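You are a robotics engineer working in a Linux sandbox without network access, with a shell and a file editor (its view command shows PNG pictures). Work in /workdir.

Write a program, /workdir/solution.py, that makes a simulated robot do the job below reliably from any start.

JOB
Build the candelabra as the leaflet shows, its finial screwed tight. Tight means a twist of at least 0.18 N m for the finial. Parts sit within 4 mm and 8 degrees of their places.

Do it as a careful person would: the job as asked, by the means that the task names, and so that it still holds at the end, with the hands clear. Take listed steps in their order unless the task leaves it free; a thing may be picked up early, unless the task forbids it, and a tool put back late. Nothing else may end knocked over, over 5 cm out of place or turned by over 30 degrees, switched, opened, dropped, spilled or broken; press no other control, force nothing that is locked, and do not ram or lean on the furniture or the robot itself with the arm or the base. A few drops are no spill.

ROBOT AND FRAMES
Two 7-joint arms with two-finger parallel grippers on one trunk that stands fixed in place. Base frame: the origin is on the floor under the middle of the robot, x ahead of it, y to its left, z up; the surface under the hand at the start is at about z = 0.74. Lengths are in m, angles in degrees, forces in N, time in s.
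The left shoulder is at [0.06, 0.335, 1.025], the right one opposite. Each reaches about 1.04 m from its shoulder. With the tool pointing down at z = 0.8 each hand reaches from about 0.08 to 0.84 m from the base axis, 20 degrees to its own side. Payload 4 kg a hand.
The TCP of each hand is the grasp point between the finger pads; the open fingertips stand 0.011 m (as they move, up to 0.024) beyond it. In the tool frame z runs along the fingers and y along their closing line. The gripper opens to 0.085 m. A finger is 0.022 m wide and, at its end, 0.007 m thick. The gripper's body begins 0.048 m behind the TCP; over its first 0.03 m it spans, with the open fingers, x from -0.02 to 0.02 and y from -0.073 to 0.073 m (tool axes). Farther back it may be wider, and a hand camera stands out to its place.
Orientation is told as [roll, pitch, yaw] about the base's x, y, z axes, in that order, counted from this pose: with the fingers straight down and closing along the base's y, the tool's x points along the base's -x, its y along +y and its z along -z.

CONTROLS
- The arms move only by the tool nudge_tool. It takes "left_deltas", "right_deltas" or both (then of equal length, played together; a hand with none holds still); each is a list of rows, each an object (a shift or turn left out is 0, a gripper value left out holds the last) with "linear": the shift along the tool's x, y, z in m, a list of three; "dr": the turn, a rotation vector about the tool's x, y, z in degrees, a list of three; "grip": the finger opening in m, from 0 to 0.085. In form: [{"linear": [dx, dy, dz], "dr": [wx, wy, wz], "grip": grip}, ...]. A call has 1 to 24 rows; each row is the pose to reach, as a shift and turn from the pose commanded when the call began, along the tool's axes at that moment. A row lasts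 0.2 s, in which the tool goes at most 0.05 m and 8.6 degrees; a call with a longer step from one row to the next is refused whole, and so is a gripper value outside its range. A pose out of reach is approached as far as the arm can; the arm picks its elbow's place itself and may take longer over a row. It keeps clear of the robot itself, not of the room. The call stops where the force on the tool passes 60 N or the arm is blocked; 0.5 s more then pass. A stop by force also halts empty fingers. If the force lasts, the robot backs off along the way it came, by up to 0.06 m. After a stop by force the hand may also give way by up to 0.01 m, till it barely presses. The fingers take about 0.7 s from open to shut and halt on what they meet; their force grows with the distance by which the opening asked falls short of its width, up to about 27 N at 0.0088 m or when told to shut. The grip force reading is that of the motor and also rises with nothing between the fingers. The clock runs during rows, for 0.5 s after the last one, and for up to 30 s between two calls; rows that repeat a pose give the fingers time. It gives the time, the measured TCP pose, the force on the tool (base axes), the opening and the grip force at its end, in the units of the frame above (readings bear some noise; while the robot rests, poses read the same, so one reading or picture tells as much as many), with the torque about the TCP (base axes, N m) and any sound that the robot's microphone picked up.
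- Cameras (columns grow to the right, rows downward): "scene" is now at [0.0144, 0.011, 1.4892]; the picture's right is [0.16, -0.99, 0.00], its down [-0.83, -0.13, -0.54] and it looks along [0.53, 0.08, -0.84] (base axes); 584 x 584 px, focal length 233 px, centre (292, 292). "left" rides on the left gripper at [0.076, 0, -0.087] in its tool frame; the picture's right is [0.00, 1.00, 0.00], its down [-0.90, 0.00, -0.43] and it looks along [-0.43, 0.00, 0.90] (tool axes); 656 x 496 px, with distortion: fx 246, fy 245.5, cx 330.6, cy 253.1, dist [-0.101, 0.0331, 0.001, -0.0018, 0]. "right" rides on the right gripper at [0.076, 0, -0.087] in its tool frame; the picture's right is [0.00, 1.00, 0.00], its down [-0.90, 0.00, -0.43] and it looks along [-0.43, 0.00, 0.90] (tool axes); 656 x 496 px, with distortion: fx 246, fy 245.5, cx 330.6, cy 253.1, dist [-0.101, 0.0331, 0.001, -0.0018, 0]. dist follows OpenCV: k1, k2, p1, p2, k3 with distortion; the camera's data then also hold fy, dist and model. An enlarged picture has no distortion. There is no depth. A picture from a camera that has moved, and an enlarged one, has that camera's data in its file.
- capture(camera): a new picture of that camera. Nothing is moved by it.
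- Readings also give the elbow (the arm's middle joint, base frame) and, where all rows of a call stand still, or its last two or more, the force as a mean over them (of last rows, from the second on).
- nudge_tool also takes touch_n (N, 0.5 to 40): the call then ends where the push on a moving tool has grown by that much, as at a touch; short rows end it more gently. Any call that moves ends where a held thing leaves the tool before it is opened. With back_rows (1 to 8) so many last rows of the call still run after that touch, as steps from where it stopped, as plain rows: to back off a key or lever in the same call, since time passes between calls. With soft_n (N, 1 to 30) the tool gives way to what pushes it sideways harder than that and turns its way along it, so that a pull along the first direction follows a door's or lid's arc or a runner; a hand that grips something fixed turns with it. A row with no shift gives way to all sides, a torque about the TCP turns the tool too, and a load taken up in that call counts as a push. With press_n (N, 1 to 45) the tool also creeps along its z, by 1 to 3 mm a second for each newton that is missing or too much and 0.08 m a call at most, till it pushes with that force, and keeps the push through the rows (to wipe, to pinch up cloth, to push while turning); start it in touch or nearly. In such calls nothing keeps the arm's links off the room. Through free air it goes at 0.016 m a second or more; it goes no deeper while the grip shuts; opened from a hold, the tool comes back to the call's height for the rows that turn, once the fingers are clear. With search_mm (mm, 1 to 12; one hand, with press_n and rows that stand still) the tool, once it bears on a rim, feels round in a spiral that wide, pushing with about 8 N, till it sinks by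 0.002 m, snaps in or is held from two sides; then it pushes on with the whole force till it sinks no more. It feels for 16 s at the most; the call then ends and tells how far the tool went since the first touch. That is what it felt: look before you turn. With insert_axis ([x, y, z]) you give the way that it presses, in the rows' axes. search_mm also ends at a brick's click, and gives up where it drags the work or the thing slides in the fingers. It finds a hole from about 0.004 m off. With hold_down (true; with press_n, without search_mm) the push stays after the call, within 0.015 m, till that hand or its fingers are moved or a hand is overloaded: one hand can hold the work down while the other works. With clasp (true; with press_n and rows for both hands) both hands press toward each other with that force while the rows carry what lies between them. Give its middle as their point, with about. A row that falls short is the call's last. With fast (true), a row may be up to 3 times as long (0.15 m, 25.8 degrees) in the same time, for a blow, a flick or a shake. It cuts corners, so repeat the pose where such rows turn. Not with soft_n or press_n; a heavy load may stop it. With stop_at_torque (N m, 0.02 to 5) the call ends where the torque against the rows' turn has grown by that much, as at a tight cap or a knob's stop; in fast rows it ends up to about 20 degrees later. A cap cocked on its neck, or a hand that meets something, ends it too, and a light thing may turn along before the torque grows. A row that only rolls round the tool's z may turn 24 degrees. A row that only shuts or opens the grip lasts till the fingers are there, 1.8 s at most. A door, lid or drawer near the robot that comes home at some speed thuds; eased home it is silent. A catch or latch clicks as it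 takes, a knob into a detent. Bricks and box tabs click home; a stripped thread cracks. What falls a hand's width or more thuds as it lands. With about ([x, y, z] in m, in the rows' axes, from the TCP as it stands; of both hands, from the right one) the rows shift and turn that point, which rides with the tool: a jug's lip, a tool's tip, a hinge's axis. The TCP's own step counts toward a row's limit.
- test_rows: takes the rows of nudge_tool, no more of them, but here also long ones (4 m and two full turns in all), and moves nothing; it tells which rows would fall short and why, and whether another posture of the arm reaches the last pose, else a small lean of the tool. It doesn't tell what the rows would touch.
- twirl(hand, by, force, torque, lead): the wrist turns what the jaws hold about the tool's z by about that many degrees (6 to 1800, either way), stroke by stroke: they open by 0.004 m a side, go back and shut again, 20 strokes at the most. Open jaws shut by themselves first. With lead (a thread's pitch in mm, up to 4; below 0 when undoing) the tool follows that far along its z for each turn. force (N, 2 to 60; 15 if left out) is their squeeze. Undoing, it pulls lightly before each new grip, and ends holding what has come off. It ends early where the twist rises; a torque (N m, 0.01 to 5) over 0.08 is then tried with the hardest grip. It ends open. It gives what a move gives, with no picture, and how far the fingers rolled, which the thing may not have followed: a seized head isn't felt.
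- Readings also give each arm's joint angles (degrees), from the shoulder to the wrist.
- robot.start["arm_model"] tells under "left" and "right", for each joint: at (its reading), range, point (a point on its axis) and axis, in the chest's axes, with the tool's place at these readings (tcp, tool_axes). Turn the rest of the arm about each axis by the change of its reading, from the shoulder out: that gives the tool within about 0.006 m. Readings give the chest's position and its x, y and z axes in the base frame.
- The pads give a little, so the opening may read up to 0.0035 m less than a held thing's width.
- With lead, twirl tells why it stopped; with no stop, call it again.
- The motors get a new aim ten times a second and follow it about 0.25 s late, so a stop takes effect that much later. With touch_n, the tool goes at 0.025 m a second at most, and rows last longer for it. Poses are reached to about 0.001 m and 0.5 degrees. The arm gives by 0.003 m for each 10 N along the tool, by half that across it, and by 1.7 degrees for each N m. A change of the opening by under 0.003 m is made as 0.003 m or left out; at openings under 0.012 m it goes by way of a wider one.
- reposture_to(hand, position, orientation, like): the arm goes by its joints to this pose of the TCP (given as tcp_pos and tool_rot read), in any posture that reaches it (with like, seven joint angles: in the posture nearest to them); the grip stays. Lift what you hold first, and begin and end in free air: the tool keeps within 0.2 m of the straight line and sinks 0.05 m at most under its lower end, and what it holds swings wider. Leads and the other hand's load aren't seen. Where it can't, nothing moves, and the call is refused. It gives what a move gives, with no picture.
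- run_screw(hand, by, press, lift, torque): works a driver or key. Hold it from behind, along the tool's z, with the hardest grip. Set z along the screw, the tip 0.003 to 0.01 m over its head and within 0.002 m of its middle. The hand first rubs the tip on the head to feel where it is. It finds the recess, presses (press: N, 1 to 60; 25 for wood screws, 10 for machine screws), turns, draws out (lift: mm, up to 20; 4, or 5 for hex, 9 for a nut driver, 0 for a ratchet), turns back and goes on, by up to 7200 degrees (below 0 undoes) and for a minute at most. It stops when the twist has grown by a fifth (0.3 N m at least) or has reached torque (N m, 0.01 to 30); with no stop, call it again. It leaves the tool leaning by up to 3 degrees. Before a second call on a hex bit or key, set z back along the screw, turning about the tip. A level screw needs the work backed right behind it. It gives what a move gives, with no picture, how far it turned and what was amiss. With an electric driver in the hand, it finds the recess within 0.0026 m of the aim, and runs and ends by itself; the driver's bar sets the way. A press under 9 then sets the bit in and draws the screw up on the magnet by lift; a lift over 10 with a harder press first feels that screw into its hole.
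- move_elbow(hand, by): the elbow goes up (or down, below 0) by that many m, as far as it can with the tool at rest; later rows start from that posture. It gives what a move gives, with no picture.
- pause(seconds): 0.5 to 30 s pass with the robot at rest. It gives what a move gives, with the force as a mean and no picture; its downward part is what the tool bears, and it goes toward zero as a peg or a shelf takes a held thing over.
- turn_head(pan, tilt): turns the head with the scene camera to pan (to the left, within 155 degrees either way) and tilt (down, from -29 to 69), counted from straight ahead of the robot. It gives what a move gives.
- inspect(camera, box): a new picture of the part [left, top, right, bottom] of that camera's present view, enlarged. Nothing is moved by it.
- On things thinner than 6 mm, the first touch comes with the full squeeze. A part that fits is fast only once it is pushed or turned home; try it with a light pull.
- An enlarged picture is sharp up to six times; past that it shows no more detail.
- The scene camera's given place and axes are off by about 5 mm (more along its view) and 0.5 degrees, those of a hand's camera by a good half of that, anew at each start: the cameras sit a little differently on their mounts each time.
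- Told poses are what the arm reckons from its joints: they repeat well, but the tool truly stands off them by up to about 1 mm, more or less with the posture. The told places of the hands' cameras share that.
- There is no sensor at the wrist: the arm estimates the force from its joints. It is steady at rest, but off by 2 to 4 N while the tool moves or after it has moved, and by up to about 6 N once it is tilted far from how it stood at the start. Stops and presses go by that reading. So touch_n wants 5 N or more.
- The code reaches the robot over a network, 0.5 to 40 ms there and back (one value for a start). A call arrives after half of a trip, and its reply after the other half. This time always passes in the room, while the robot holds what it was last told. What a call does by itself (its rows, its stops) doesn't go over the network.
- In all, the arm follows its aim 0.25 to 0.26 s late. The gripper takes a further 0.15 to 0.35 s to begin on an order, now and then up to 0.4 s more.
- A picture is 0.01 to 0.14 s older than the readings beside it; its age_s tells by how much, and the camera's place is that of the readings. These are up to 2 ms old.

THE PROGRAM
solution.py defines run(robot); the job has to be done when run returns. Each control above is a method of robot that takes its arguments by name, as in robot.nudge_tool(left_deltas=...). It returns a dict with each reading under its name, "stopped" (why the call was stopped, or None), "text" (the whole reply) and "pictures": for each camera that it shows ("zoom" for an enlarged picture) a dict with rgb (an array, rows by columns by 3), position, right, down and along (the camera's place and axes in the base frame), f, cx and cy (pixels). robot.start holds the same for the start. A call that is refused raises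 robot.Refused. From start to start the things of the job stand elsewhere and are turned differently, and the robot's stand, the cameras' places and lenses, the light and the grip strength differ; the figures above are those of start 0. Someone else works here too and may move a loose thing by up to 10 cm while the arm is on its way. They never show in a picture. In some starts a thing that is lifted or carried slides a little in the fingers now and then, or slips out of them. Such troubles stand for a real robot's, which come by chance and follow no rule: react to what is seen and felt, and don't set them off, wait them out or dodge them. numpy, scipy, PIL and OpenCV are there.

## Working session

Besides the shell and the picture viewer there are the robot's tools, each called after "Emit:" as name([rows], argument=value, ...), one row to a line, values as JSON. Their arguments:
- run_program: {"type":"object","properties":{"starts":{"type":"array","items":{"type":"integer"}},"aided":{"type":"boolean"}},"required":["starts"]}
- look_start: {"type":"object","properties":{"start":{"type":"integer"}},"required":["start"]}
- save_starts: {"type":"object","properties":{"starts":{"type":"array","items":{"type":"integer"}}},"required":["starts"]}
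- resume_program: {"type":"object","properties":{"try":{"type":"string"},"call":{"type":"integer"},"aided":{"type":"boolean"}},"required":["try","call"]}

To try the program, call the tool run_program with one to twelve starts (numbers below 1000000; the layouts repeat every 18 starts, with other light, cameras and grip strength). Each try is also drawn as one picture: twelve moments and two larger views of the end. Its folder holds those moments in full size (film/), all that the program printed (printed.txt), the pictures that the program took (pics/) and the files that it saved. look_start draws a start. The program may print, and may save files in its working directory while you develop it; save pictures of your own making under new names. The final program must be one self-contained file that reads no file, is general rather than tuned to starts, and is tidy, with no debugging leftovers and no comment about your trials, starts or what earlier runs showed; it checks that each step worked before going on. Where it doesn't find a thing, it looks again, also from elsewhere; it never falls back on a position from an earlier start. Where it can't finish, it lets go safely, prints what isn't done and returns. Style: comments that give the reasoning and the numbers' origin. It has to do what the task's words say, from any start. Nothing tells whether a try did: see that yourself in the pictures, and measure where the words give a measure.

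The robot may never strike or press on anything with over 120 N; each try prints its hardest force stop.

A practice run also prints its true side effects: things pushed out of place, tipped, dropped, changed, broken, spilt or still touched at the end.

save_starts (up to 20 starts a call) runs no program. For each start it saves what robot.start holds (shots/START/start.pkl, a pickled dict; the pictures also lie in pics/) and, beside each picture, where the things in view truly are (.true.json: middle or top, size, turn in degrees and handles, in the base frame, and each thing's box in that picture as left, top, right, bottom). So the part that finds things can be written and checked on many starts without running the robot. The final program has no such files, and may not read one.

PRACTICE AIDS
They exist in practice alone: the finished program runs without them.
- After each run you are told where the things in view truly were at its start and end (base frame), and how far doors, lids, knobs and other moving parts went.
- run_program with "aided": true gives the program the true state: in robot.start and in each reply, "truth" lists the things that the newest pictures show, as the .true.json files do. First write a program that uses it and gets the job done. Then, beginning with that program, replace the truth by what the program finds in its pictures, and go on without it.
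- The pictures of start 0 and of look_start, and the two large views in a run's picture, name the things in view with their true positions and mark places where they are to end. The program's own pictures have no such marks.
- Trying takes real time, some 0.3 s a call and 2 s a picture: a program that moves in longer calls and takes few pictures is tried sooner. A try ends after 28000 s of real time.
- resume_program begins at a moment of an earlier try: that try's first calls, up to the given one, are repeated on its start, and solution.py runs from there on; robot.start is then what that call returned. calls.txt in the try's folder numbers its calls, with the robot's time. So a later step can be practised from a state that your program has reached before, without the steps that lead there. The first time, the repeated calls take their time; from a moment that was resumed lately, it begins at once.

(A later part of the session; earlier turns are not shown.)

Emit:
run_program(starts=[1,2,4,5,6,7,8,9,11,13,14,16])

```text
start 1: the program ran to its end; ended at 18 s after 16 calls; force stops 0; side effects: none; picture: runs/006_start1/film.png
truly, at the start (base frame, m): candelabra foot middle [0.572, 0.077, 0.814], turned 13.0 degrees; crystal ball middle [0.345, 0.174, 0.765], turned -180.0 degrees; arm hub middle [0.481, 0.26, 0.753], turned 87.0 degrees; candle arm middle [0.301, -0.204, 0.768], turned 135.0 degrees; drip dish middle [0.331, 0.246, 0.749], turned 180.0 degrees; taper candle middle [0.495, 0.421, 0.81], turned -76.0 degrees; candle arm middle [0.481, -0.225, 0.756], turned -43.0 degrees; drip dish middle [0.343, 0.361, 0.749], turned -66.0 degrees; taper candle middle [0.551, 0.434, 0.81], turned -76.0 degrees; candle arm middle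 [0.389, -0.04, 0.768], turned -172.0 degrees; drip dish middle [0.6, 0.589, 0.749], turned -139.0 degrees; taper candle middle [0.607, 0.448, 0.81], turned -76.0 degrees; candle arm middle [0.449, 0.085, 0.768], turned 98.0 degrees; drip dish middle [0.73, 0.215, 0.749], turned -85.0 degrees; taper candle middle [0.664, 0.462, 0.81], turned -76.0 degrees; finial middle [0.715, 0.067, 0.753], turned -78.0 degrees
truly, at the end (base frame, m): candelabra foot middle [0.572, 0.077, 0.814], turned 13.0 degrees; crystal ball middle [0.345, 0.174, 0.765], turned -180.0 degrees; arm hub middle [0.481, 0.26, 0.753], turned 87.0 degrees; candle arm middle [0.301, -0.204, 0.768], turned 135.0 degrees; drip dish middle [0.331, 0.246, 0.749], turned 180.0 degrees; taper candle middle [0.495, 0.421, 0.81], turned -76.0 degrees; candle arm middle [0.481, -0.225, 0.756], turned -43.0 degrees; drip dish middle [0.343, 0.361, 0.749], turned -66.0 degrees; taper candle middle [0.551, 0.434, 0.81], turned -76.0 degrees; candle arm middle [0.389, -0.04, 0.768], turned -172.0 degrees; drip dish middle [0.6, 0.589, 0.749], turned -139.0 degrees; taper candle middle [0.607, 0.448, 0.81], turned -76.0 degrees; candle arm middle [0.449, 0.085, 0.768], turned 98.0 degrees; drip dish middle [0.73, 0.215, 0.749], turned -85.0 degrees; taper candle middle [0.664, 0.462, 0.81], turned -76.0 degrees; finial middle [0.715, 0.067, 0.753], turned -78.0 degrees
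1798327857.8624985
left [0.3315, 0.6585, 1.2011] [-78.9, 23.4, -52.1, 56.3, 19.3, 107.7, 175.6] [0.0841, 0.491, 1.4131]
right [0.3301, -0.6599, 1.2015] [-78.9, 23.7, -52.3, 56.0, 19.5, 108.2, 175.2] [0.0841, -0.4929, 1.4121]
16.37955355644226
1798327881.8326752

start 2: the program ran to its end; ended at 19 s after 16 calls; force stops 0; side effects: none; picture: runs/006_start2/film.png
truly, at the start (base frame, m): candelabra foot middle [0.518, -0.009, 0.814], turned 17.0 degrees; crystal ball middle [0.592, 0.165, 0.765], turned 147.0 degrees; arm hub middle [0.841, -0.104, 0.753], turned -170.0 degrees; candle arm middle [0.499, -0.326, 0.778], turned -99.0 degrees; drip dish middle [0.466, 0.15, 0.749], turned -13.0 degrees; taper candle middle [0.487, 0.305, 0.81], turned -88.0 degrees; candle arm middle [0.561, -0.336, 0.778], turned -99.0 degrees; drip dish middle [0.739, 0.391, 0.749], turned 88.0 degrees; taper candle middle [0.545, 0.307, 0.81], turned -88.0 degrees; candle arm middle [0.662, -0.404, 0.774], turned 73.0 degrees; drip dish middle [0.732, 0.021, 0.749], turned -12.0 degrees; taper candle middle [0.603, 0.31, 0.81], turned -88.0 degrees; candle arm middle [0.624, -0.155, 0.768], turned 7.0 degrees; drip dish middle [0.858, 0.115, 0.749], turned -174.0 degrees; taper candle middle [0.661, 0.312, 0.81], turned -88.0 degrees; finial middle [0.66, -0.08, 0.753], turned 91.0 degrees
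truly, at the end (base frame, m): candelabra foot middle [0.518, -0.009, 0.814], turned 17.0 degrees; crystal ball middle [0.592, 0.165, 0.765], turned 147.0 degrees; arm hub middle [0.841, -0.104, 0.753], turned -170.0 degrees; candle arm middle [0.499, -0.326, 0.778], turned -99.0 degrees; drip dish middle [0.466, 0.15, 0.749], turned -13.0 degrees; taper candle middle [0.487, 0.305, 0.81], turned -88.0 degrees; candle arm middle [0.561, -0.336, 0.778], turned -99.0 degrees; drip dish middle [0.739, 0.391, 0.749], turned 88.0 degrees; taper candle middle [0.545, 0.307, 0.81], turned -88.0 degrees; candle arm middle [0.662, -0.404, 0.774], turned 73.0 degrees; drip dish middle [0.732, 0.021, 0.749], turned -12.0 degrees; taper candle middle [0.603, 0.31, 0.81], turned -88.0 degrees; candle arm middle [0.624, -0.155, 0.768], turned 7.0 degrees; drip dish middle [0.858, 0.115, 0.749], turned -174.0 degrees; taper candle middle [0.661, 0.312, 0.81], turned -88.0 degrees; finial middle [0.66, -0.08, 0.753], turned 91.0 degrees
1798327859.1038206
left [0.3291, 0.6604, 1.2005] [87.6, -32.6, 94.7, 59.1, 35.3, 113.3, 163.8] [0.0633, 0.552, 1.3831]
right [0.3308, -0.6604, 1.199] [-13.4, 24.9, 69.8, 59.1, -24.9, 110.3, -147.9] [0.2361, -0.3819, 1.4042]
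16.755769968032837
1798327883.6229947

start 4: the program ran to its end; ended at 18 s after 16 calls; force stops 0; side effects: none; picture: runs/006_start4/film.png
truly, at the start (base frame, m): candelabra foot middle [0.697, -0.01, 0.814], turned 1.0 degrees; crystal ball middle [0.412, 0.12, 0.765], turned -84.0 degrees; arm hub middle [0.527, -0.163, 0.753], turned 88.0 degrees; candle arm middle [0.515, -0.103, 0.753], turned 158.0 degrees; drip dish middle [0.495, 0.415, 0.749], turned -144.0 degrees; taper candle middle [0.328, 0.251, 0.81], turned -72.0 degrees; candle arm middle [0.354, -0.142, 0.768], turned -85.0 degrees; drip dish middle [0.547, 0.057, 0.749], turned 137.0 degrees; taper candle middle [0.383, 0.268, 0.81], turned -72.0 degrees; candle arm middle [0.623, -0.418, 0.768], turned 69.0 degrees; drip dish middle [0.756, 0.184, 0.749], turned -36.0 degrees; taper candle middle [0.438, 0.286, 0.81], turned -72.0 degrees; candle arm middle [0.362, -0.007, 0.753], turned -20.0 degrees; drip dish middle [0.618, 0.241, 0.749], turned -59.0 degrees; taper candle middle [0.493, 0.304, 0.81], turned -72.0 degrees; finial middle [0.604, 0.394, 0.753], turned -138.0 degrees
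truly, at the end (base frame, m): candelabra foot middle [0.697, -0.01, 0.814], turned 1.0 degrees; crystal ball middle [0.412, 0.12, 0.765], turned -84.0 degrees; arm hub middle [0.527, -0.163, 0.753], turned 88.0 degrees; candle arm middle [0.515, -0.103, 0.753], turned 158.0 degrees; drip dish middle [0.495, 0.415, 0.749], turned -144.0 degrees; taper candle middle [0.328, 0.251, 0.81], turned -72.0 degrees; candle arm middle [0.354, -0.142, 0.768], turned -85.0 degrees; drip dish middle [0.547, 0.057, 0.749], turned 137.0 degrees; taper candle middle [0.383, 0.268, 0.81], turned -72.0 degrees; candle arm middle [0.623, -0.418, 0.768], turned 69.0 degrees; drip dish middle [0.756, 0.184, 0.749], turned -36.0 degrees; taper candle middle [0.438, 0.286, 0.81], turned -72.0 degrees; candle arm middle [0.362, -0.007, 0.753], turned -20.0 degrees; drip dish middle [0.618, 0.241, 0.749], turned -59.0 degrees; taper candle middle [0.493, 0.304, 0.81], turned -72.0 degrees; finial middle [0.604, 0.394, 0.753], turned -138.0 degrees
1798327856.375443
left [0.331, 0.6594, 1.2008] [-78.9, 23.6, -52.3, 56.3, 19.5, 107.8, 175.4] [0.0841, 0.4919, 1.4119]
right [0.3292, -0.6606, 1.2006] [-78.7, 23.5, -51.2, 56.1, 18.9, 107.9, 175.9] [0.084, -0.4921, 1.413]
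16.683748483657837
1798327880.4089546

start 5: the program ran to its end; ended at 17 s after 16 calls; force stops 0; side effects: none; picture: runs/006_start5/film.png
truly, at the start (base frame, m): candelabra foot middle [0.455, 0.011, 0.814], turned -92.0 degrees; crystal ball middle [0.375, 0.521, 0.765], turned -91.0 degrees; arm hub middle [0.45, 0.163, 0.753], turned -146.0 degrees; candle arm middle [0.429, -0.291, 0.755], turned -39.0 degrees; drip dish middle [0.277, 0.236, 0.749], turned -137.0 degrees; taper candle middle [0.31, 0.42, 0.81], turned -89.0 degrees; candle arm middle [0.249, -0.286, 0.768], turned 75.0 degrees; drip dish middle [0.317, 0.114, 0.749], turned -36.0 degrees; taper candle middle [0.368, 0.421, 0.81], turned -89.0 degrees; candle arm middle [0.321, -0.02, 0.768], turned -117.0 degrees; drip dish middle [0.461, 0.334, 0.749], turned -144.0 degrees; taper candle middle [0.426, 0.422, 0.81], turned -89.0 degrees; candle arm middle [0.573, -0.05, 0.768], turned 84.0 degrees; drip dish middle [0.661, 0.224, 0.749], turned 4.0 degrees; taper candle middle [0.484, 0.423, 0.81], turned -89.0 degrees; finial middle [0.669, 0.105, 0.753], turned -143.0 degrees
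truly, at the end (base frame, m): candelabra foot middle [0.455, 0.011, 0.814], turned -92.0 degrees; crystal ball middle [0.375, 0.521, 0.765], turned -91.0 degrees; arm hub middle [0.45, 0.163, 0.753], turned -146.0 degrees; candle arm middle [0.429, -0.291, 0.755], turned -39.0 degrees; drip dish middle [0.277, 0.236, 0.749], turned -137.0 degrees; taper candle middle [0.31, 0.42, 0.81], turned -89.0 degrees; candle arm middle [0.249, -0.286, 0.768], turned 75.0 degrees; drip dish middle [0.317, 0.114, 0.749], turned -36.0 degrees; taper candle middle [0.368, 0.421, 0.81], turned -89.0 degrees; candle arm middle [0.321, -0.02, 0.768], turned -117.0 degrees; drip dish middle [0.461, 0.334, 0.749], turned -144.0 degrees; taper candle middle [0.426, 0.422, 0.81], turned -89.0 degrees; candle arm middle [0.573, -0.05, 0.768], turned 84.0 degrees; drip dish middle [0.661, 0.224, 0.749], turned 4.0 degrees; taper candle middle [0.484, 0.423, 0.81], turned -89.0 degrees; finial middle [0.669, 0.105, 0.753], turned -143.0 degrees
1798327819.6906176
left [0.3306, 0.6592, 1.2014] [-79.2, 23.4, -52.3, 56.5, 19.3, 107.6, 175.2] [0.0833, 0.4909, 1.4129]
right [0.3307, -0.6589, 1.2006] [-86.1, 34.1, -84.0, 56.2, 38.0, 114.5, 161.1] [0.064, -0.561, 1.3769]
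19.284817695617676
1798327848.2259407

start 6: the program ran to its end; ended at 17 s after 16 calls; force stops 0; side effects: none; picture: runs/006_start6/film.png
truly, at the start (base frame, m): candelabra foot middle [0.37, -0.046, 0.814], turned 124.0 degrees; crystal ball middle [0.665, 0.016, 0.765], turned 109.0 degrees; arm hub middle [0.568, 0.017, 0.753], turned -110.0 degrees; candle arm middle [0.318, -0.333, 0.768], turned -67.0 degrees; drip dish middle [0.365, 0.238, 0.749], turned 50.0 degrees; taper candle middle [0.344, 0.403, 0.81], turned -94.0 degrees; candle arm middle [0.444, -0.279, 0.778], turned -114.0 degrees; drip dish middle [0.657, 0.213, 0.749], turned 116.0 degrees; taper candle middle [0.402, 0.398, 0.81], turned -94.0 degrees; candle arm middle [0.567, -0.336, 0.77], turned 110.0 degrees; drip dish middle [0.525, 0.271, 0.749], turned 127.0 degrees; taper candle middle [0.46, 0.394, 0.81], turned -94.0 degrees; candle arm middle [0.624, -0.094, 0.768], turned 139.0 degrees; drip dish middle [0.56, 0.111, 0.749], turned -90.0 degrees; taper candle middle [0.518, 0.39, 0.81], turned -94.0 degrees; finial middle [0.727, 0.094, 0.753], turned 99.0 degrees
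truly, at the end (base frame, m): candelabra foot middle [0.37, -0.046, 0.814], turned 124.0 degrees; crystal ball middle [0.665, 0.016, 0.765], turned 109.0 degrees; arm hub middle [0.568, 0.017, 0.753], turned -110.0 degrees; candle arm middle [0.318, -0.333, 0.768], turned -67.0 degrees; drip dish middle [0.365, 0.238, 0.749], turned 50.0 degrees; taper candle middle [0.344, 0.403, 0.81], turned -94.0 degrees; candle arm middle [0.444, -0.279, 0.778], turned -114.0 degrees; drip dish middle [0.657, 0.213, 0.749], turned 116.0 degrees; taper candle middle [0.402, 0.398, 0.81], turned -94.0 degrees; candle arm middle [0.567, -0.336, 0.77], turned 110.0 degrees; drip dish middle [0.525, 0.271, 0.749], turned 127.0 degrees; taper candle middle [0.46, 0.394, 0.81], turned -94.0 degrees; candle arm middle [0.624, -0.094, 0.768], turned 139.0 degrees; drip dish middle [0.56, 0.111, 0.749], turned -90.0 degrees; taper candle middle [0.518, 0.39, 0.81], turned -94.0 degrees; finial middle [0.727, 0.094, 0.753], turned 99.0 degrees
1798327891.50875
left [0.3308, 0.6597, 1.2002] [-78.8, 23.7, -52.0, 56.2, 19.3, 108.0, 175.5] [0.0838, 0.493, 1.4121]
right [0.3303, -0.6602, 1.1995] [-11.1, 28.4, 79.9, 59.1, -30.5, 112.9, -142.8] [0.2588, -0.3801, 1.3919]
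12.601107120513916
1798327913.325264

start 7: the program ran to its end; ended at 16 s after 16 calls; force stops 0; side effects: none; picture: runs/006_start7/film.png
truly, at the start (base frame, m): candelabra foot middle [0.509, 0.043, 0.814], turned 36.0 degrees; crystal ball middle [0.377, -0.099, 0.765], turned 96.0 degrees; arm hub middle [0.434, 0.437, 0.753], turned 77.0 degrees; candle arm middle [0.418, -0.2, 0.773], turned -173.0 degrees; drip dish middle [0.522, 0.27, 0.749], turned -54.0 degrees; taper candle middle [0.375, 0.36, 0.81], turned -90.0 degrees; candle arm middle [0.689, 0.009, 0.768], turned -79.0 degrees; drip dish middle [0.339, 0.199, 0.749], turned 139.0 degrees; taper candle middle [0.433, 0.36, 0.81], turned -90.0 degrees; candle arm middle [0.344, 0.055, 0.768], turned -174.0 degrees; drip dish middle [0.618, 0.215, 0.749], turned -88.0 degrees; taper candle middle [0.491, 0.36, 0.81], turned -90.0 degrees; candle arm middle [0.567, -0.383, 0.768], turned 117.0 degrees; drip dish middle [0.735, 0.107, 0.749], turned 180.0 degrees; taper candle middle [0.549, 0.36, 0.81], turned -90.0 degrees; finial middle [0.649, -0.17, 0.753], turned -135.0 degrees
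truly, at the end (base frame, m): candelabra foot middle [0.509, 0.043, 0.814], turned 36.0 degrees; crystal ball middle [0.377, -0.099, 0.765], turned 96.0 degrees; arm hub middle [0.434, 0.437, 0.753], turned 77.0 degrees; candle arm middle [0.418, -0.2, 0.773], turned -173.0 degrees; drip dish middle [0.522, 0.27, 0.749], turned -54.0 degrees; taper candle middle [0.375, 0.36, 0.81], turned -90.0 degrees; candle arm middle [0.689, 0.009, 0.768], turned -79.0 degrees; drip dish middle [0.339, 0.199, 0.749], turned 139.0 degrees; taper candle middle [0.433, 0.36, 0.81], turned -90.0 degrees; candle arm middle [0.344, 0.055, 0.768], turned -174.0 degrees; drip dish middle [0.618, 0.215, 0.749], turned -88.0 degrees; taper candle middle [0.491, 0.36, 0.81], turned -90.0 degrees; candle arm middle [0.567, -0.383, 0.768], turned 117.0 degrees; drip dish middle [0.735, 0.107, 0.749], turned 180.0 degrees; taper candle middle [0.549, 0.36, 0.81], turned -90.0 degrees; finial middle [0.649, -0.17, 0.753], turned -135.0 degrees
1798327859.3066568
left [0.3297, 0.66, 1.2008] [-79.1, 23.6, -52.4, 56.3, 19.6, 107.9, 175.3] [0.083, 0.4929, 1.4119]
right [0.3302, -0.6596, 1.1982] [-11.1, 27.2, 77.6, 59.7, -28.9, 111.7, -144.2] [0.252, -0.3781, 1.396]
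14.975163698196411
1798327881.4004898

start 8: the program ran to its end; ended at 17 s after 16 calls; force stops 0; side effects: none; picture: runs/006_start8/film.png
truly, at the start (base frame, m): candelabra foot middle [0.617, 0.034, 0.814], turned -93.0 degrees; crystal ball middle [0.443, 0.211, 0.765], turned -129.0 degrees; arm hub middle [0.904, 0.236, 0.753], turned 88.0 degrees; candle arm middle [0.447, -0.235, 0.772], turned 17.0 degrees; drip dish middle [0.407, 0.302, 0.749], turned 180.0 degrees; taper candle middle [0.439, 0.378, 0.81], turned -73.0 degrees; candle arm middle [0.576, -0.161, 0.773], turned 3.0 degrees; drip dish middle [0.559, 0.177, 0.749], turned 78.0 degrees; taper candle middle [0.494, 0.395, 0.81], turned -73.0 degrees; candle arm middle [0.683, -0.305, 0.768], turned 175.0 degrees; drip dish middle [0.561, 0.275, 0.749], turned -50.0 degrees; taper candle middle [0.55, 0.411, 0.81], turned -73.0 degrees; candle arm middle [0.77, 0.239, 0.768], turned 114.0 degrees; drip dish middle [0.758, 0.111, 0.749], turned 10.0 degrees; taper candle middle [0.606, 0.428, 0.81], turned -73.0 degrees; finial middle [0.694, 0.292, 0.753], turned -81.0 degrees
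truly, at the end (base frame, m): candelabra foot middle [0.617, 0.034, 0.814], turned -93.0 degrees; crystal ball middle [0.443, 0.211, 0.765], turned -129.0 degrees; arm hub middle [0.904, 0.236, 0.753], turned 88.0 degrees; candle arm middle [0.447, -0.235, 0.772], turned 17.0 degrees; drip dish middle [0.407, 0.302, 0.749], turned 180.0 degrees; taper candle middle [0.439, 0.378, 0.81], turned -73.0 degrees; candle arm middle [0.576, -0.161, 0.773], turned 3.0 degrees; drip dish middle [0.559, 0.177, 0.749], turned 78.0 degrees; taper candle middle [0.494, 0.395, 0.81], turned -73.0 degrees; candle arm middle [0.683, -0.305, 0.768], turned 175.0 degrees; drip dish middle [0.561, 0.275, 0.749], turned -50.0 degrees; taper candle middle [0.55, 0.411, 0.81], turned -73.0 degrees; candle arm middle [0.77, 0.239, 0.768], turned 114.0 degrees; drip dish middle [0.758, 0.111, 0.749], turned 10.0 degrees; taper candle middle [0.606, 0.428, 0.81], turned -73.0 degrees; finial middle [0.694, 0.292, 0.753], turned -81.0 degrees
1798327889.7609954
left [0.3301, 0.6612, 1.1998] [-79.3, 23.9, -52.5, 56.2, 19.4, 107.8, 175.5] [0.083, 0.494, 1.4119]
right [0.3297, -0.6607, 1.2004] [-79.6, 23.4, -52.5, 56.6, 19.3, 107.4, 175.5] [0.0821, -0.4909, 1.413]
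12.04164171218872
1798327910.8217814

start 9: the program ran to its end; ended at 16 s after 16 calls; force stops 0; side effects: none; picture: runs/006_start9/film.png
truly, at the start (base frame, m): candelabra foot middle [0.606, 0.048, 0.814], turned 89.0 degrees; crystal ball middle [0.384, 0.34, 0.765], turned 168.0 degrees; arm hub middle [0.46, 0.162, 0.753], turned -125.0 degrees; candle arm middle [0.677, -0.13, 0.768], turned 110.0 degrees; drip dish middle [0.67, 0.294, 0.749], turned 121.0 degrees; taper candle middle [0.425, 0.41, 0.81], turned -90.0 degrees; candle arm middle [0.465, -0.287, 0.772], turned 86.0 degrees; drip dish middle [0.457, 0.535, 0.749], turned -19.0 degrees; taper candle middle [0.483, 0.41, 0.81], turned -90.0 degrees; candle arm middle [0.449, -0.042, 0.768], turned 40.0 degrees; drip dish middle [0.55, 0.285, 0.749], turned -149.0 degrees; taper candle middle [0.541, 0.41, 0.81], turned -90.0 degrees; candle arm middle [0.573, -0.212, 0.758], turned 65.0 degrees; drip dish middle [0.781, 0.102, 0.749], turned -10.0 degrees; taper candle middle [0.599, 0.41, 0.81], turned -90.0 degrees; finial middle [0.793, 0.338, 0.753], turned -142.0 degrees
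truly, at the end (base frame, m): candelabra foot middle [0.606, 0.048, 0.814], turned 89.0 degrees; crystal ball middle [0.384, 0.34, 0.765], turned 168.0 degrees; arm hub middle [0.46, 0.162, 0.753], turned -125.0 degrees; candle arm middle [0.677, -0.13, 0.768], turned 110.0 degrees; drip dish middle [0.67, 0.294, 0.749], turned 121.0 degrees; taper candle middle [0.425, 0.41, 0.81], turned -90.0 degrees; candle arm middle [0.465, -0.287, 0.772], turned 86.0 degrees; drip dish middle [0.457, 0.535, 0.749], turned -19.0 degrees; taper candle middle [0.483, 0.41, 0.81], turned -90.0 degrees; candle arm middle [0.449, -0.042, 0.768], turned 40.0 degrees; drip dish middle [0.55, 0.285, 0.749], turned -149.0 degrees; taper candle middle [0.541, 0.41, 0.81], turned -90.0 degrees; candle arm middle [0.573, -0.212, 0.758], turned 65.0 degrees; drip dish middle [0.781, 0.102, 0.749], turned -10.0 degrees; taper candle middle [0.599, 0.41, 0.81], turned -90.0 degrees; finial middle [0.793, 0.338, 0.753], turned -142.0 degrees
1798327819.6202695
left [0.3305, 0.6583, 1.2014] [-79.0, 23.4, -52.2, 56.4, 19.2, 107.8, 175.4] [0.0829, 0.491, 1.413]
right [0.3295, -0.6604, 1.2001] [-83.9, 27.4, -65.6, 56.2, 26.0, 109.7, 170.3] [0.071, -0.5179, 1.4011]
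18.925650596618652
1798327847.4387646

start 11: the program ran to its end; ended at 18 s after 16 calls; force stops 0; side effects: none; picture: runs/006_start11/film.png
truly, at the start (base frame, m): candelabra foot middle [0.579, 0.073, 0.814], turned 126.0 degrees; crystal ball middle [0.432, 0.173, 0.765], turned -169.0 degrees; arm hub middle [0.504, 0.31, 0.753], turned 102.0 degrees; candle arm middle [0.352, -0.156, 0.768], turned -107.0 degrees; drip dish middle [0.409, 0.368, 0.749], turned 71.0 degrees; taper candle middle [0.425, 0.46, 0.81], turned -90.0 degrees; candle arm middle [0.389, 0.06, 0.768], turned 132.0 degrees; drip dish middle [0.423, 0.554, 0.749], turned 115.0 degrees; taper candle middle [0.483, 0.46, 0.81], turned -90.0 degrees; candle arm middle [0.468, -0.181, 0.777], turned 155.0 degrees; drip dish middle [0.682, 0.337, 0.749], turned -30.0 degrees; taper candle middle [0.541, 0.46, 0.81], turned -90.0 degrees; candle arm middle [0.655, -0.15, 0.769], turned -1.0 degrees; drip dish middle [0.573, 0.578, 0.749], turned -49.0 degrees; taper candle middle [0.599, 0.46, 0.81], turned -90.0 degrees; finial middle [0.635, 0.225, 0.753], turned 124.0 degrees
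truly, at the end (base frame, m): candelabra foot middle [0.579, 0.073, 0.814], turned 126.0 degrees; crystal ball middle [0.432, 0.173, 0.765], turned -169.0 degrees; arm hub middle [0.504, 0.31, 0.753], turned 102.0 degrees; candle arm middle [0.352, -0.156, 0.768], turned -107.0 degrees; drip dish middle [0.409, 0.368, 0.749], turned 71.0 degrees; taper candle middle [0.425, 0.46, 0.81], turned -90.0 degrees; candle arm middle [0.389, 0.06, 0.768], turned 132.0 degrees; drip dish middle [0.423, 0.554, 0.749], turned 115.0 degrees; taper candle middle [0.483, 0.46, 0.81], turned -90.0 degrees; candle arm middle [0.468, -0.181, 0.777], turned 155.0 degrees; drip dish middle [0.682, 0.337, 0.749], turned -30.0 degrees; taper candle middle [0.541, 0.46, 0.81], turned -90.0 degrees; candle arm middle [0.655, -0.15, 0.769], turned -1.0 degrees; drip dish middle [0.573, 0.578, 0.749], turned -49.0 degrees; taper candle middle [0.599, 0.46, 0.81], turned -90.0 degrees; finial middle [0.635, 0.225, 0.753], turned 124.0 degrees
1798327820.650136
left [0.3314, 0.6585, 1.2002] [-79.2, 23.3, -52.3, 56.8, 19.2, 107.3, 175.6] [0.0828, 0.49, 1.4131]
right [0.3307, -0.6596, 1.1999] [-86.0, 35.0, -85.7, 56.0, 39.3, 115.3, 160.2] [0.0651, -0.566, 1.373]
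20.424540042877197
1798327850.8425713

start 13: the program ran to its end; ended at 18 s after 16 calls; force stops 0; side effects: none; picture: runs/006_start13/film.png
truly, at the start (base frame, m): candelabra foot middle [0.385, -0.026, 0.814], turned 59.0 degrees; crystal ball middle [0.567, -0.068, 0.765], turned -50.0 degrees; arm hub middle [0.563, 0.087, 0.753], turned -100.0 degrees; candle arm middle [0.418, -0.282, 0.769], turned 158.0 degrees; drip dish middle [0.398, 0.152, 0.749], turned -4.0 degrees; taper candle middle [0.498, 0.226, 0.81], turned -85.0 degrees; candle arm middle [0.515, -0.306, 0.778], turned -93.0 degrees; drip dish middle [0.313, 0.327, 0.749], turned 97.0 degrees; taper candle middle [0.556, 0.231, 0.81], turned -85.0 degrees; candle arm middle [0.602, -0.172, 0.768], turned -150.0 degrees; drip dish middle [0.674, -0.033, 0.749], turned 106.0 degrees; taper candle middle [0.614, 0.237, 0.81], turned -85.0 degrees; candle arm middle [0.582, -0.356, 0.757], turned -31.0 degrees; drip dish middle [0.413, 0.306, 0.749], turned 153.0 degrees; taper candle middle [0.672, 0.242, 0.81], turned -85.0 degrees; finial middle [0.652, 0.295, 0.753], turned 171.0 degrees
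truly, at the end (base frame, m): candelabra foot middle [0.385, -0.026, 0.814], turned 59.0 degrees; crystal ball middle [0.567, -0.068, 0.765], turned -50.0 degrees; arm hub middle [0.563, 0.087, 0.753], turned -100.0 degrees; candle arm middle [0.418, -0.282, 0.769], turned 158.0 degrees; drip dish middle [0.398, 0.152, 0.749], turned -4.0 degrees; taper candle middle [0.498, 0.226, 0.81], turned -85.0 degrees; candle arm middle [0.515, -0.306, 0.778], turned -93.0 degrees; drip dish middle [0.313, 0.327, 0.749], turned 97.0 degrees; taper candle middle [0.556, 0.231, 0.81], turned -85.0 degrees; candle arm middle [0.602, -0.172, 0.768], turned -150.0 degrees; drip dish middle [0.674, -0.033, 0.749], turned 106.0 degrees; taper candle middle [0.614, 0.237, 0.81], turned -85.0 degrees; candle arm middle [0.582, -0.356, 0.757], turned -31.0 degrees; drip dish middle [0.413, 0.306, 0.749], turned 153.0 degrees; taper candle middle [0.672, 0.242, 0.81], turned -85.0 degrees; finial middle [0.652, 0.295, 0.753], turned 171.0 degrees
1798327890.8482873
left [0.3312, 0.6589, 1.2007] [-78.8, 23.4, -52.1, 56.4, 19.4, 107.7, 175.3] [0.0841, 0.4911, 1.413]
right [0.3303, -0.6608, 1.2003] [-83.5, 27.5, -65.7, 56.0, 26.4, 109.8, 170.0] [0.0723, -0.5192, 1.4011]
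13.296343564987183
1798327913.7968512

start 14: the program ran to its end; ended at 18 s after 16 calls; force stops 0; side effects: none; picture: runs/006_start14/film.png
truly, at the start (base frame, m): candelabra foot middle [0.567, 0.099, 0.814], turned -136.0 degrees; crystal ball middle [0.482, 0.325, 0.765], turned 23.0 degrees; arm hub middle [0.609, 0.314, 0.753], turned -85.0 degrees; candle arm middle [0.493, -0.226, 0.769], turned -107.0 degrees; drip dish middle [0.428, 0.429, 0.749], turned -84.0 degrees; taper candle middle [0.515, 0.487, 0.81], turned -90.0 degrees; candle arm middle [0.56, -0.121, 0.778], turned -86.0 degrees; drip dish middle [0.576, 0.402, 0.749], turned -104.0 degrees; taper candle middle [0.573, 0.487, 0.81], turned -90.0 degrees; candle arm middle [0.668, -0.168, 0.772], turned 45.0 degrees; drip dish middle [0.694, 0.375, 0.749], turned -21.0 degrees; taper candle middle [0.631, 0.487, 0.81], turned -90.0 degrees; candle arm middle [0.78, 0.115, 0.768], turned -56.0 degrees; drip dish middle [0.7, 0.28, 0.749], turned -79.0 degrees; taper candle middle [0.689, 0.486, 0.81], turned -90.0 degrees; finial middle [0.771, 0.223, 0.753], turned -77.0 degrees
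truly, at the end (base frame, m): candelabra foot middle [0.567, 0.099, 0.814], turned -136.0 degrees; crystal ball middle [0.482, 0.325, 0.765], turned 23.0 degrees; arm hub middle [0.609, 0.314, 0.753], turned -85.0 degrees; candle arm middle [0.493, -0.226, 0.769], turned -107.0 degrees; drip dish middle [0.428, 0.429, 0.749], turned -84.0 degrees; taper candle middle [0.515, 0.487, 0.81], turned -90.0 degrees; candle arm middle [0.56, -0.121, 0.778], turned -86.0 degrees; drip dish middle [0.576, 0.402, 0.749], turned -104.0 degrees; taper candle middle [0.573, 0.487, 0.81], turned -90.0 degrees; candle arm middle [0.668, -0.168, 0.772], turned 45.0 degrees; drip dish middle [0.694, 0.375, 0.749], turned -21.0 degrees; taper candle middle [0.631, 0.487, 0.81], turned -90.0 degrees; candle arm middle [0.78, 0.115, 0.768], turned -56.0 degrees; drip dish middle [0.7, 0.28, 0.749], turned -79.0 degrees; taper candle middle [0.689, 0.486, 0.81], turned -90.0 degrees; finial middle [0.771, 0.223, 0.753], turned -77.0 degrees
1798327819.6661434
left [0.3302, 0.6578, 1.2018] [-79.2, 23.3, -52.7, 56.7, 19.6, 107.7, 175.0] [0.0817, 0.4899, 1.413]
right [0.3297, -0.6596, 1.2008] [-79.4, 23.5, -52.2, 56.4, 19.0, 107.7, 175.6] [0.0819, -0.4921, 1.413]
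20.5443172454834
1798327850.4458957

start 16: the program ran to its end; ended at 17 s after 16 calls; force stops 0; side effects: none; picture: runs/006_start16/film.png
truly, at the start (base frame, m): candelabra foot middle [0.544, -0.022, 0.814], turned -99.0 degrees; crystal ball middle [0.495, 0.434, 0.765], turned -88.0 degrees; arm hub middle [0.552, 0.167, 0.753], turned 14.0 degrees; candle arm middle [0.456, -0.398, 0.768], turned -29.0 degrees; drip dish middle [0.41, 0.257, 0.749], turned -79.0 degrees; taper candle middle [0.419, 0.352, 0.81], turned -92.0 degrees; candle arm middle [0.697, -0.174, 0.768], turned 91.0 degrees; drip dish middle [0.673, 0.478, 0.749], turned 13.0 degrees; taper candle middle [0.477, 0.35, 0.81], turned -92.0 degrees; candle arm middle [0.54, -0.305, 0.753], turned 165.0 degrees; drip dish middle [0.66, 0.25, 0.749], turned -28.0 degrees; taper candle middle [0.535, 0.348, 0.81], turned -92.0 degrees; candle arm middle [0.731, 0.106, 0.768], turned 149.0 degrees; drip dish middle [0.772, 0.347, 0.749], turned 174.0 degrees; taper candle middle [0.593, 0.345, 0.81], turned -92.0 degrees; finial middle [0.414, -0.022, 0.753], turned -28.0 degrees
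truly, at the end (base frame, m): candelabra foot middle [0.544, -0.022, 0.814], turned -99.0 degrees; crystal ball middle [0.495, 0.434, 0.765], turned -88.0 degrees; arm hub middle [0.552, 0.167, 0.753], turned 14.0 degrees; candle arm middle [0.456, -0.398, 0.768], turned -29.0 degrees; drip dish middle [0.41, 0.257, 0.749], turned -79.0 degrees; taper candle middle [0.419, 0.352, 0.81], turned -92.0 degrees; candle arm middle [0.697, -0.174, 0.768], turned 91.0 degrees; drip dish middle [0.673, 0.478, 0.749], turned 13.0 degrees; taper candle middle [0.477, 0.35, 0.81], turned -92.0 degrees; candle arm middle [0.54, -0.305, 0.753], turned 165.0 degrees; drip dish middle [0.66, 0.25, 0.749], turned -28.0 degrees; taper candle middle [0.535, 0.348, 0.81], turned -92.0 degrees; candle arm middle [0.731, 0.106, 0.768], turned 149.0 degrees; drip dish middle [0.772, 0.347, 0.749], turned 174.0 degrees; taper candle middle [0.593, 0.345, 0.81], turned -92.0 degrees; finial middle [0.414, -0.022, 0.753], turned -28.0 degrees
1798327888.3225915
left [0.331, 0.6605, 1.2013] [-79.0, 23.8, -51.9, 55.8, 19.0, 108.0, 175.6] [0.084, 0.4932, 1.4122]
right [0.3302, -0.6601, 1.1996] [-11.3, 27.2, 76.9, 59.2, -28.3, 111.8, -144.6] [0.2521, -0.3789, 1.396]
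11.595476388931274
1798327908.7246344
```

```bash
cd /workdir
cat > dev/mos.py <<'EOF'
import pickle,cv2,numpy as np
def mosaic(P):
    zs=[P[f's{k}'] for k in range(6)]; f=zs[0]['f']
    x0=min(-z['cx'] for z in zs); y0=min(-z['cy'] for z in zs); x1=max(584-z['cx'] for z in zs); y1=max(584-z['cy'] for z in zs)
    M=np.zeros((int(y1-y0)+2,int(x1-x0)+2,3),np.uint8)
    for z in zs:
        a,b=int(round(-z['cx']-x0)),int(round(-z['cy']-y0)); M[b:b+584,a:a+584]=z['rgb']
    return dict(zs[0],rgb=M,cx=-x0,cy=-y0)
EOF
cd dev; python3 -c "
from mos import *; from mont import mont
ims=[]
for s in (13,14):
    P=pickle.load(open(f'../runs/006_start{s}/pics.pkl','rb')); m=mosaic(P)['rgb'][:,:,::-1]; ims.append(cv2.resize(m,None,fx=.72,fy=.72,interpolation=cv2.INTER_AREA))
    ims[-1]=np.hstack([ims[-1][:736],np.vstack([cv2.resize(P[k]['rgb'][:,:,::-1],(481,368)) for k in('left_over','right_over')])])
cv2.imwrite('/tmp/a.png',np.vstack(ims))"
```

```text
(no output)
```

View /tmp/a.png

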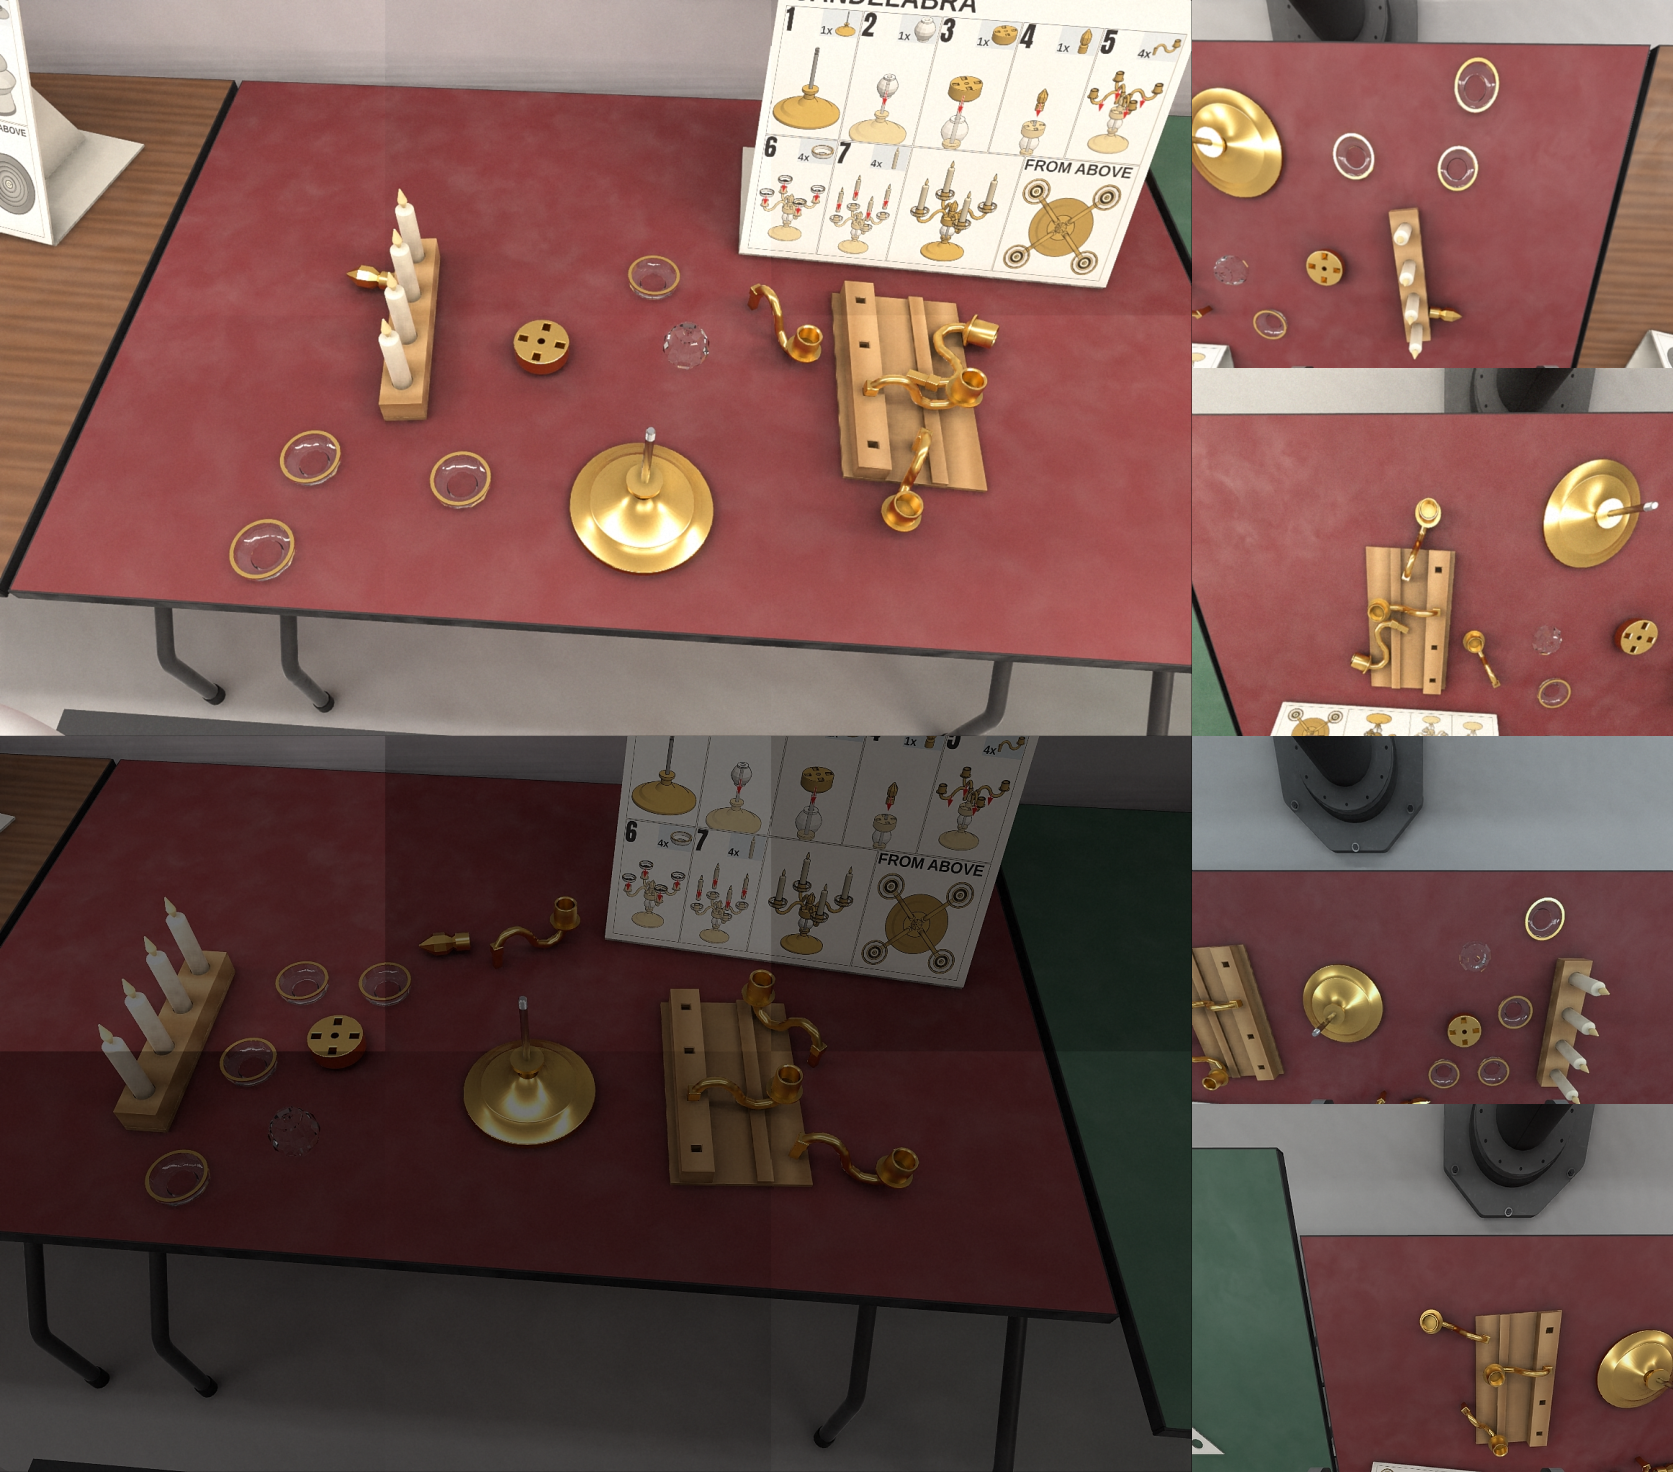

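```bash
cd /workdir/dev; python3 -c "
from mos import *
rows=[]
for s,box in ((13,(900,330,1500,800)),(14,(650,250,1300,700)),(2,(900,150,1600,650)),(9,(800,200,1450,680))):
    P=pickle.load(open(f'../runs/006_start{s}/pics.pkl','rb')); m=mosaic(P)['rgb'][box[1]:box[3],box[0]:box[2]]
    L=np.log(cv2.GaussianBlur(m.astype('f4'),(0,0),.8)+4); u=L[...,1]-L[...,2]; v=L[...,0]-L[...,1]
    print(s,np.median(u),np.median(v))
    cm=lambda a,lo,hi: cv2.applyColorMap(np.clip((a-lo)/(hi-lo)*255,0,255).astype('u1'),cv2.COLORMAP_TURBO)
    rows.append(np.hstack([cv2.resize(i,(540,390),interpolation=cv2.INTER_AREA) for i in (m[:,:,::-1],cm(u-np.median(u),-.1,1.1),cm(v,0,1.2))]))
cv2.imwrite('/tmp/a.png',np.vstack(rows))"
```

```text
13 0.024145603 0.60390234
14 -0.0104932785 0.6888398
2 -0.046838164 0.5725877
9 -0.0026407242 0.6048393
```

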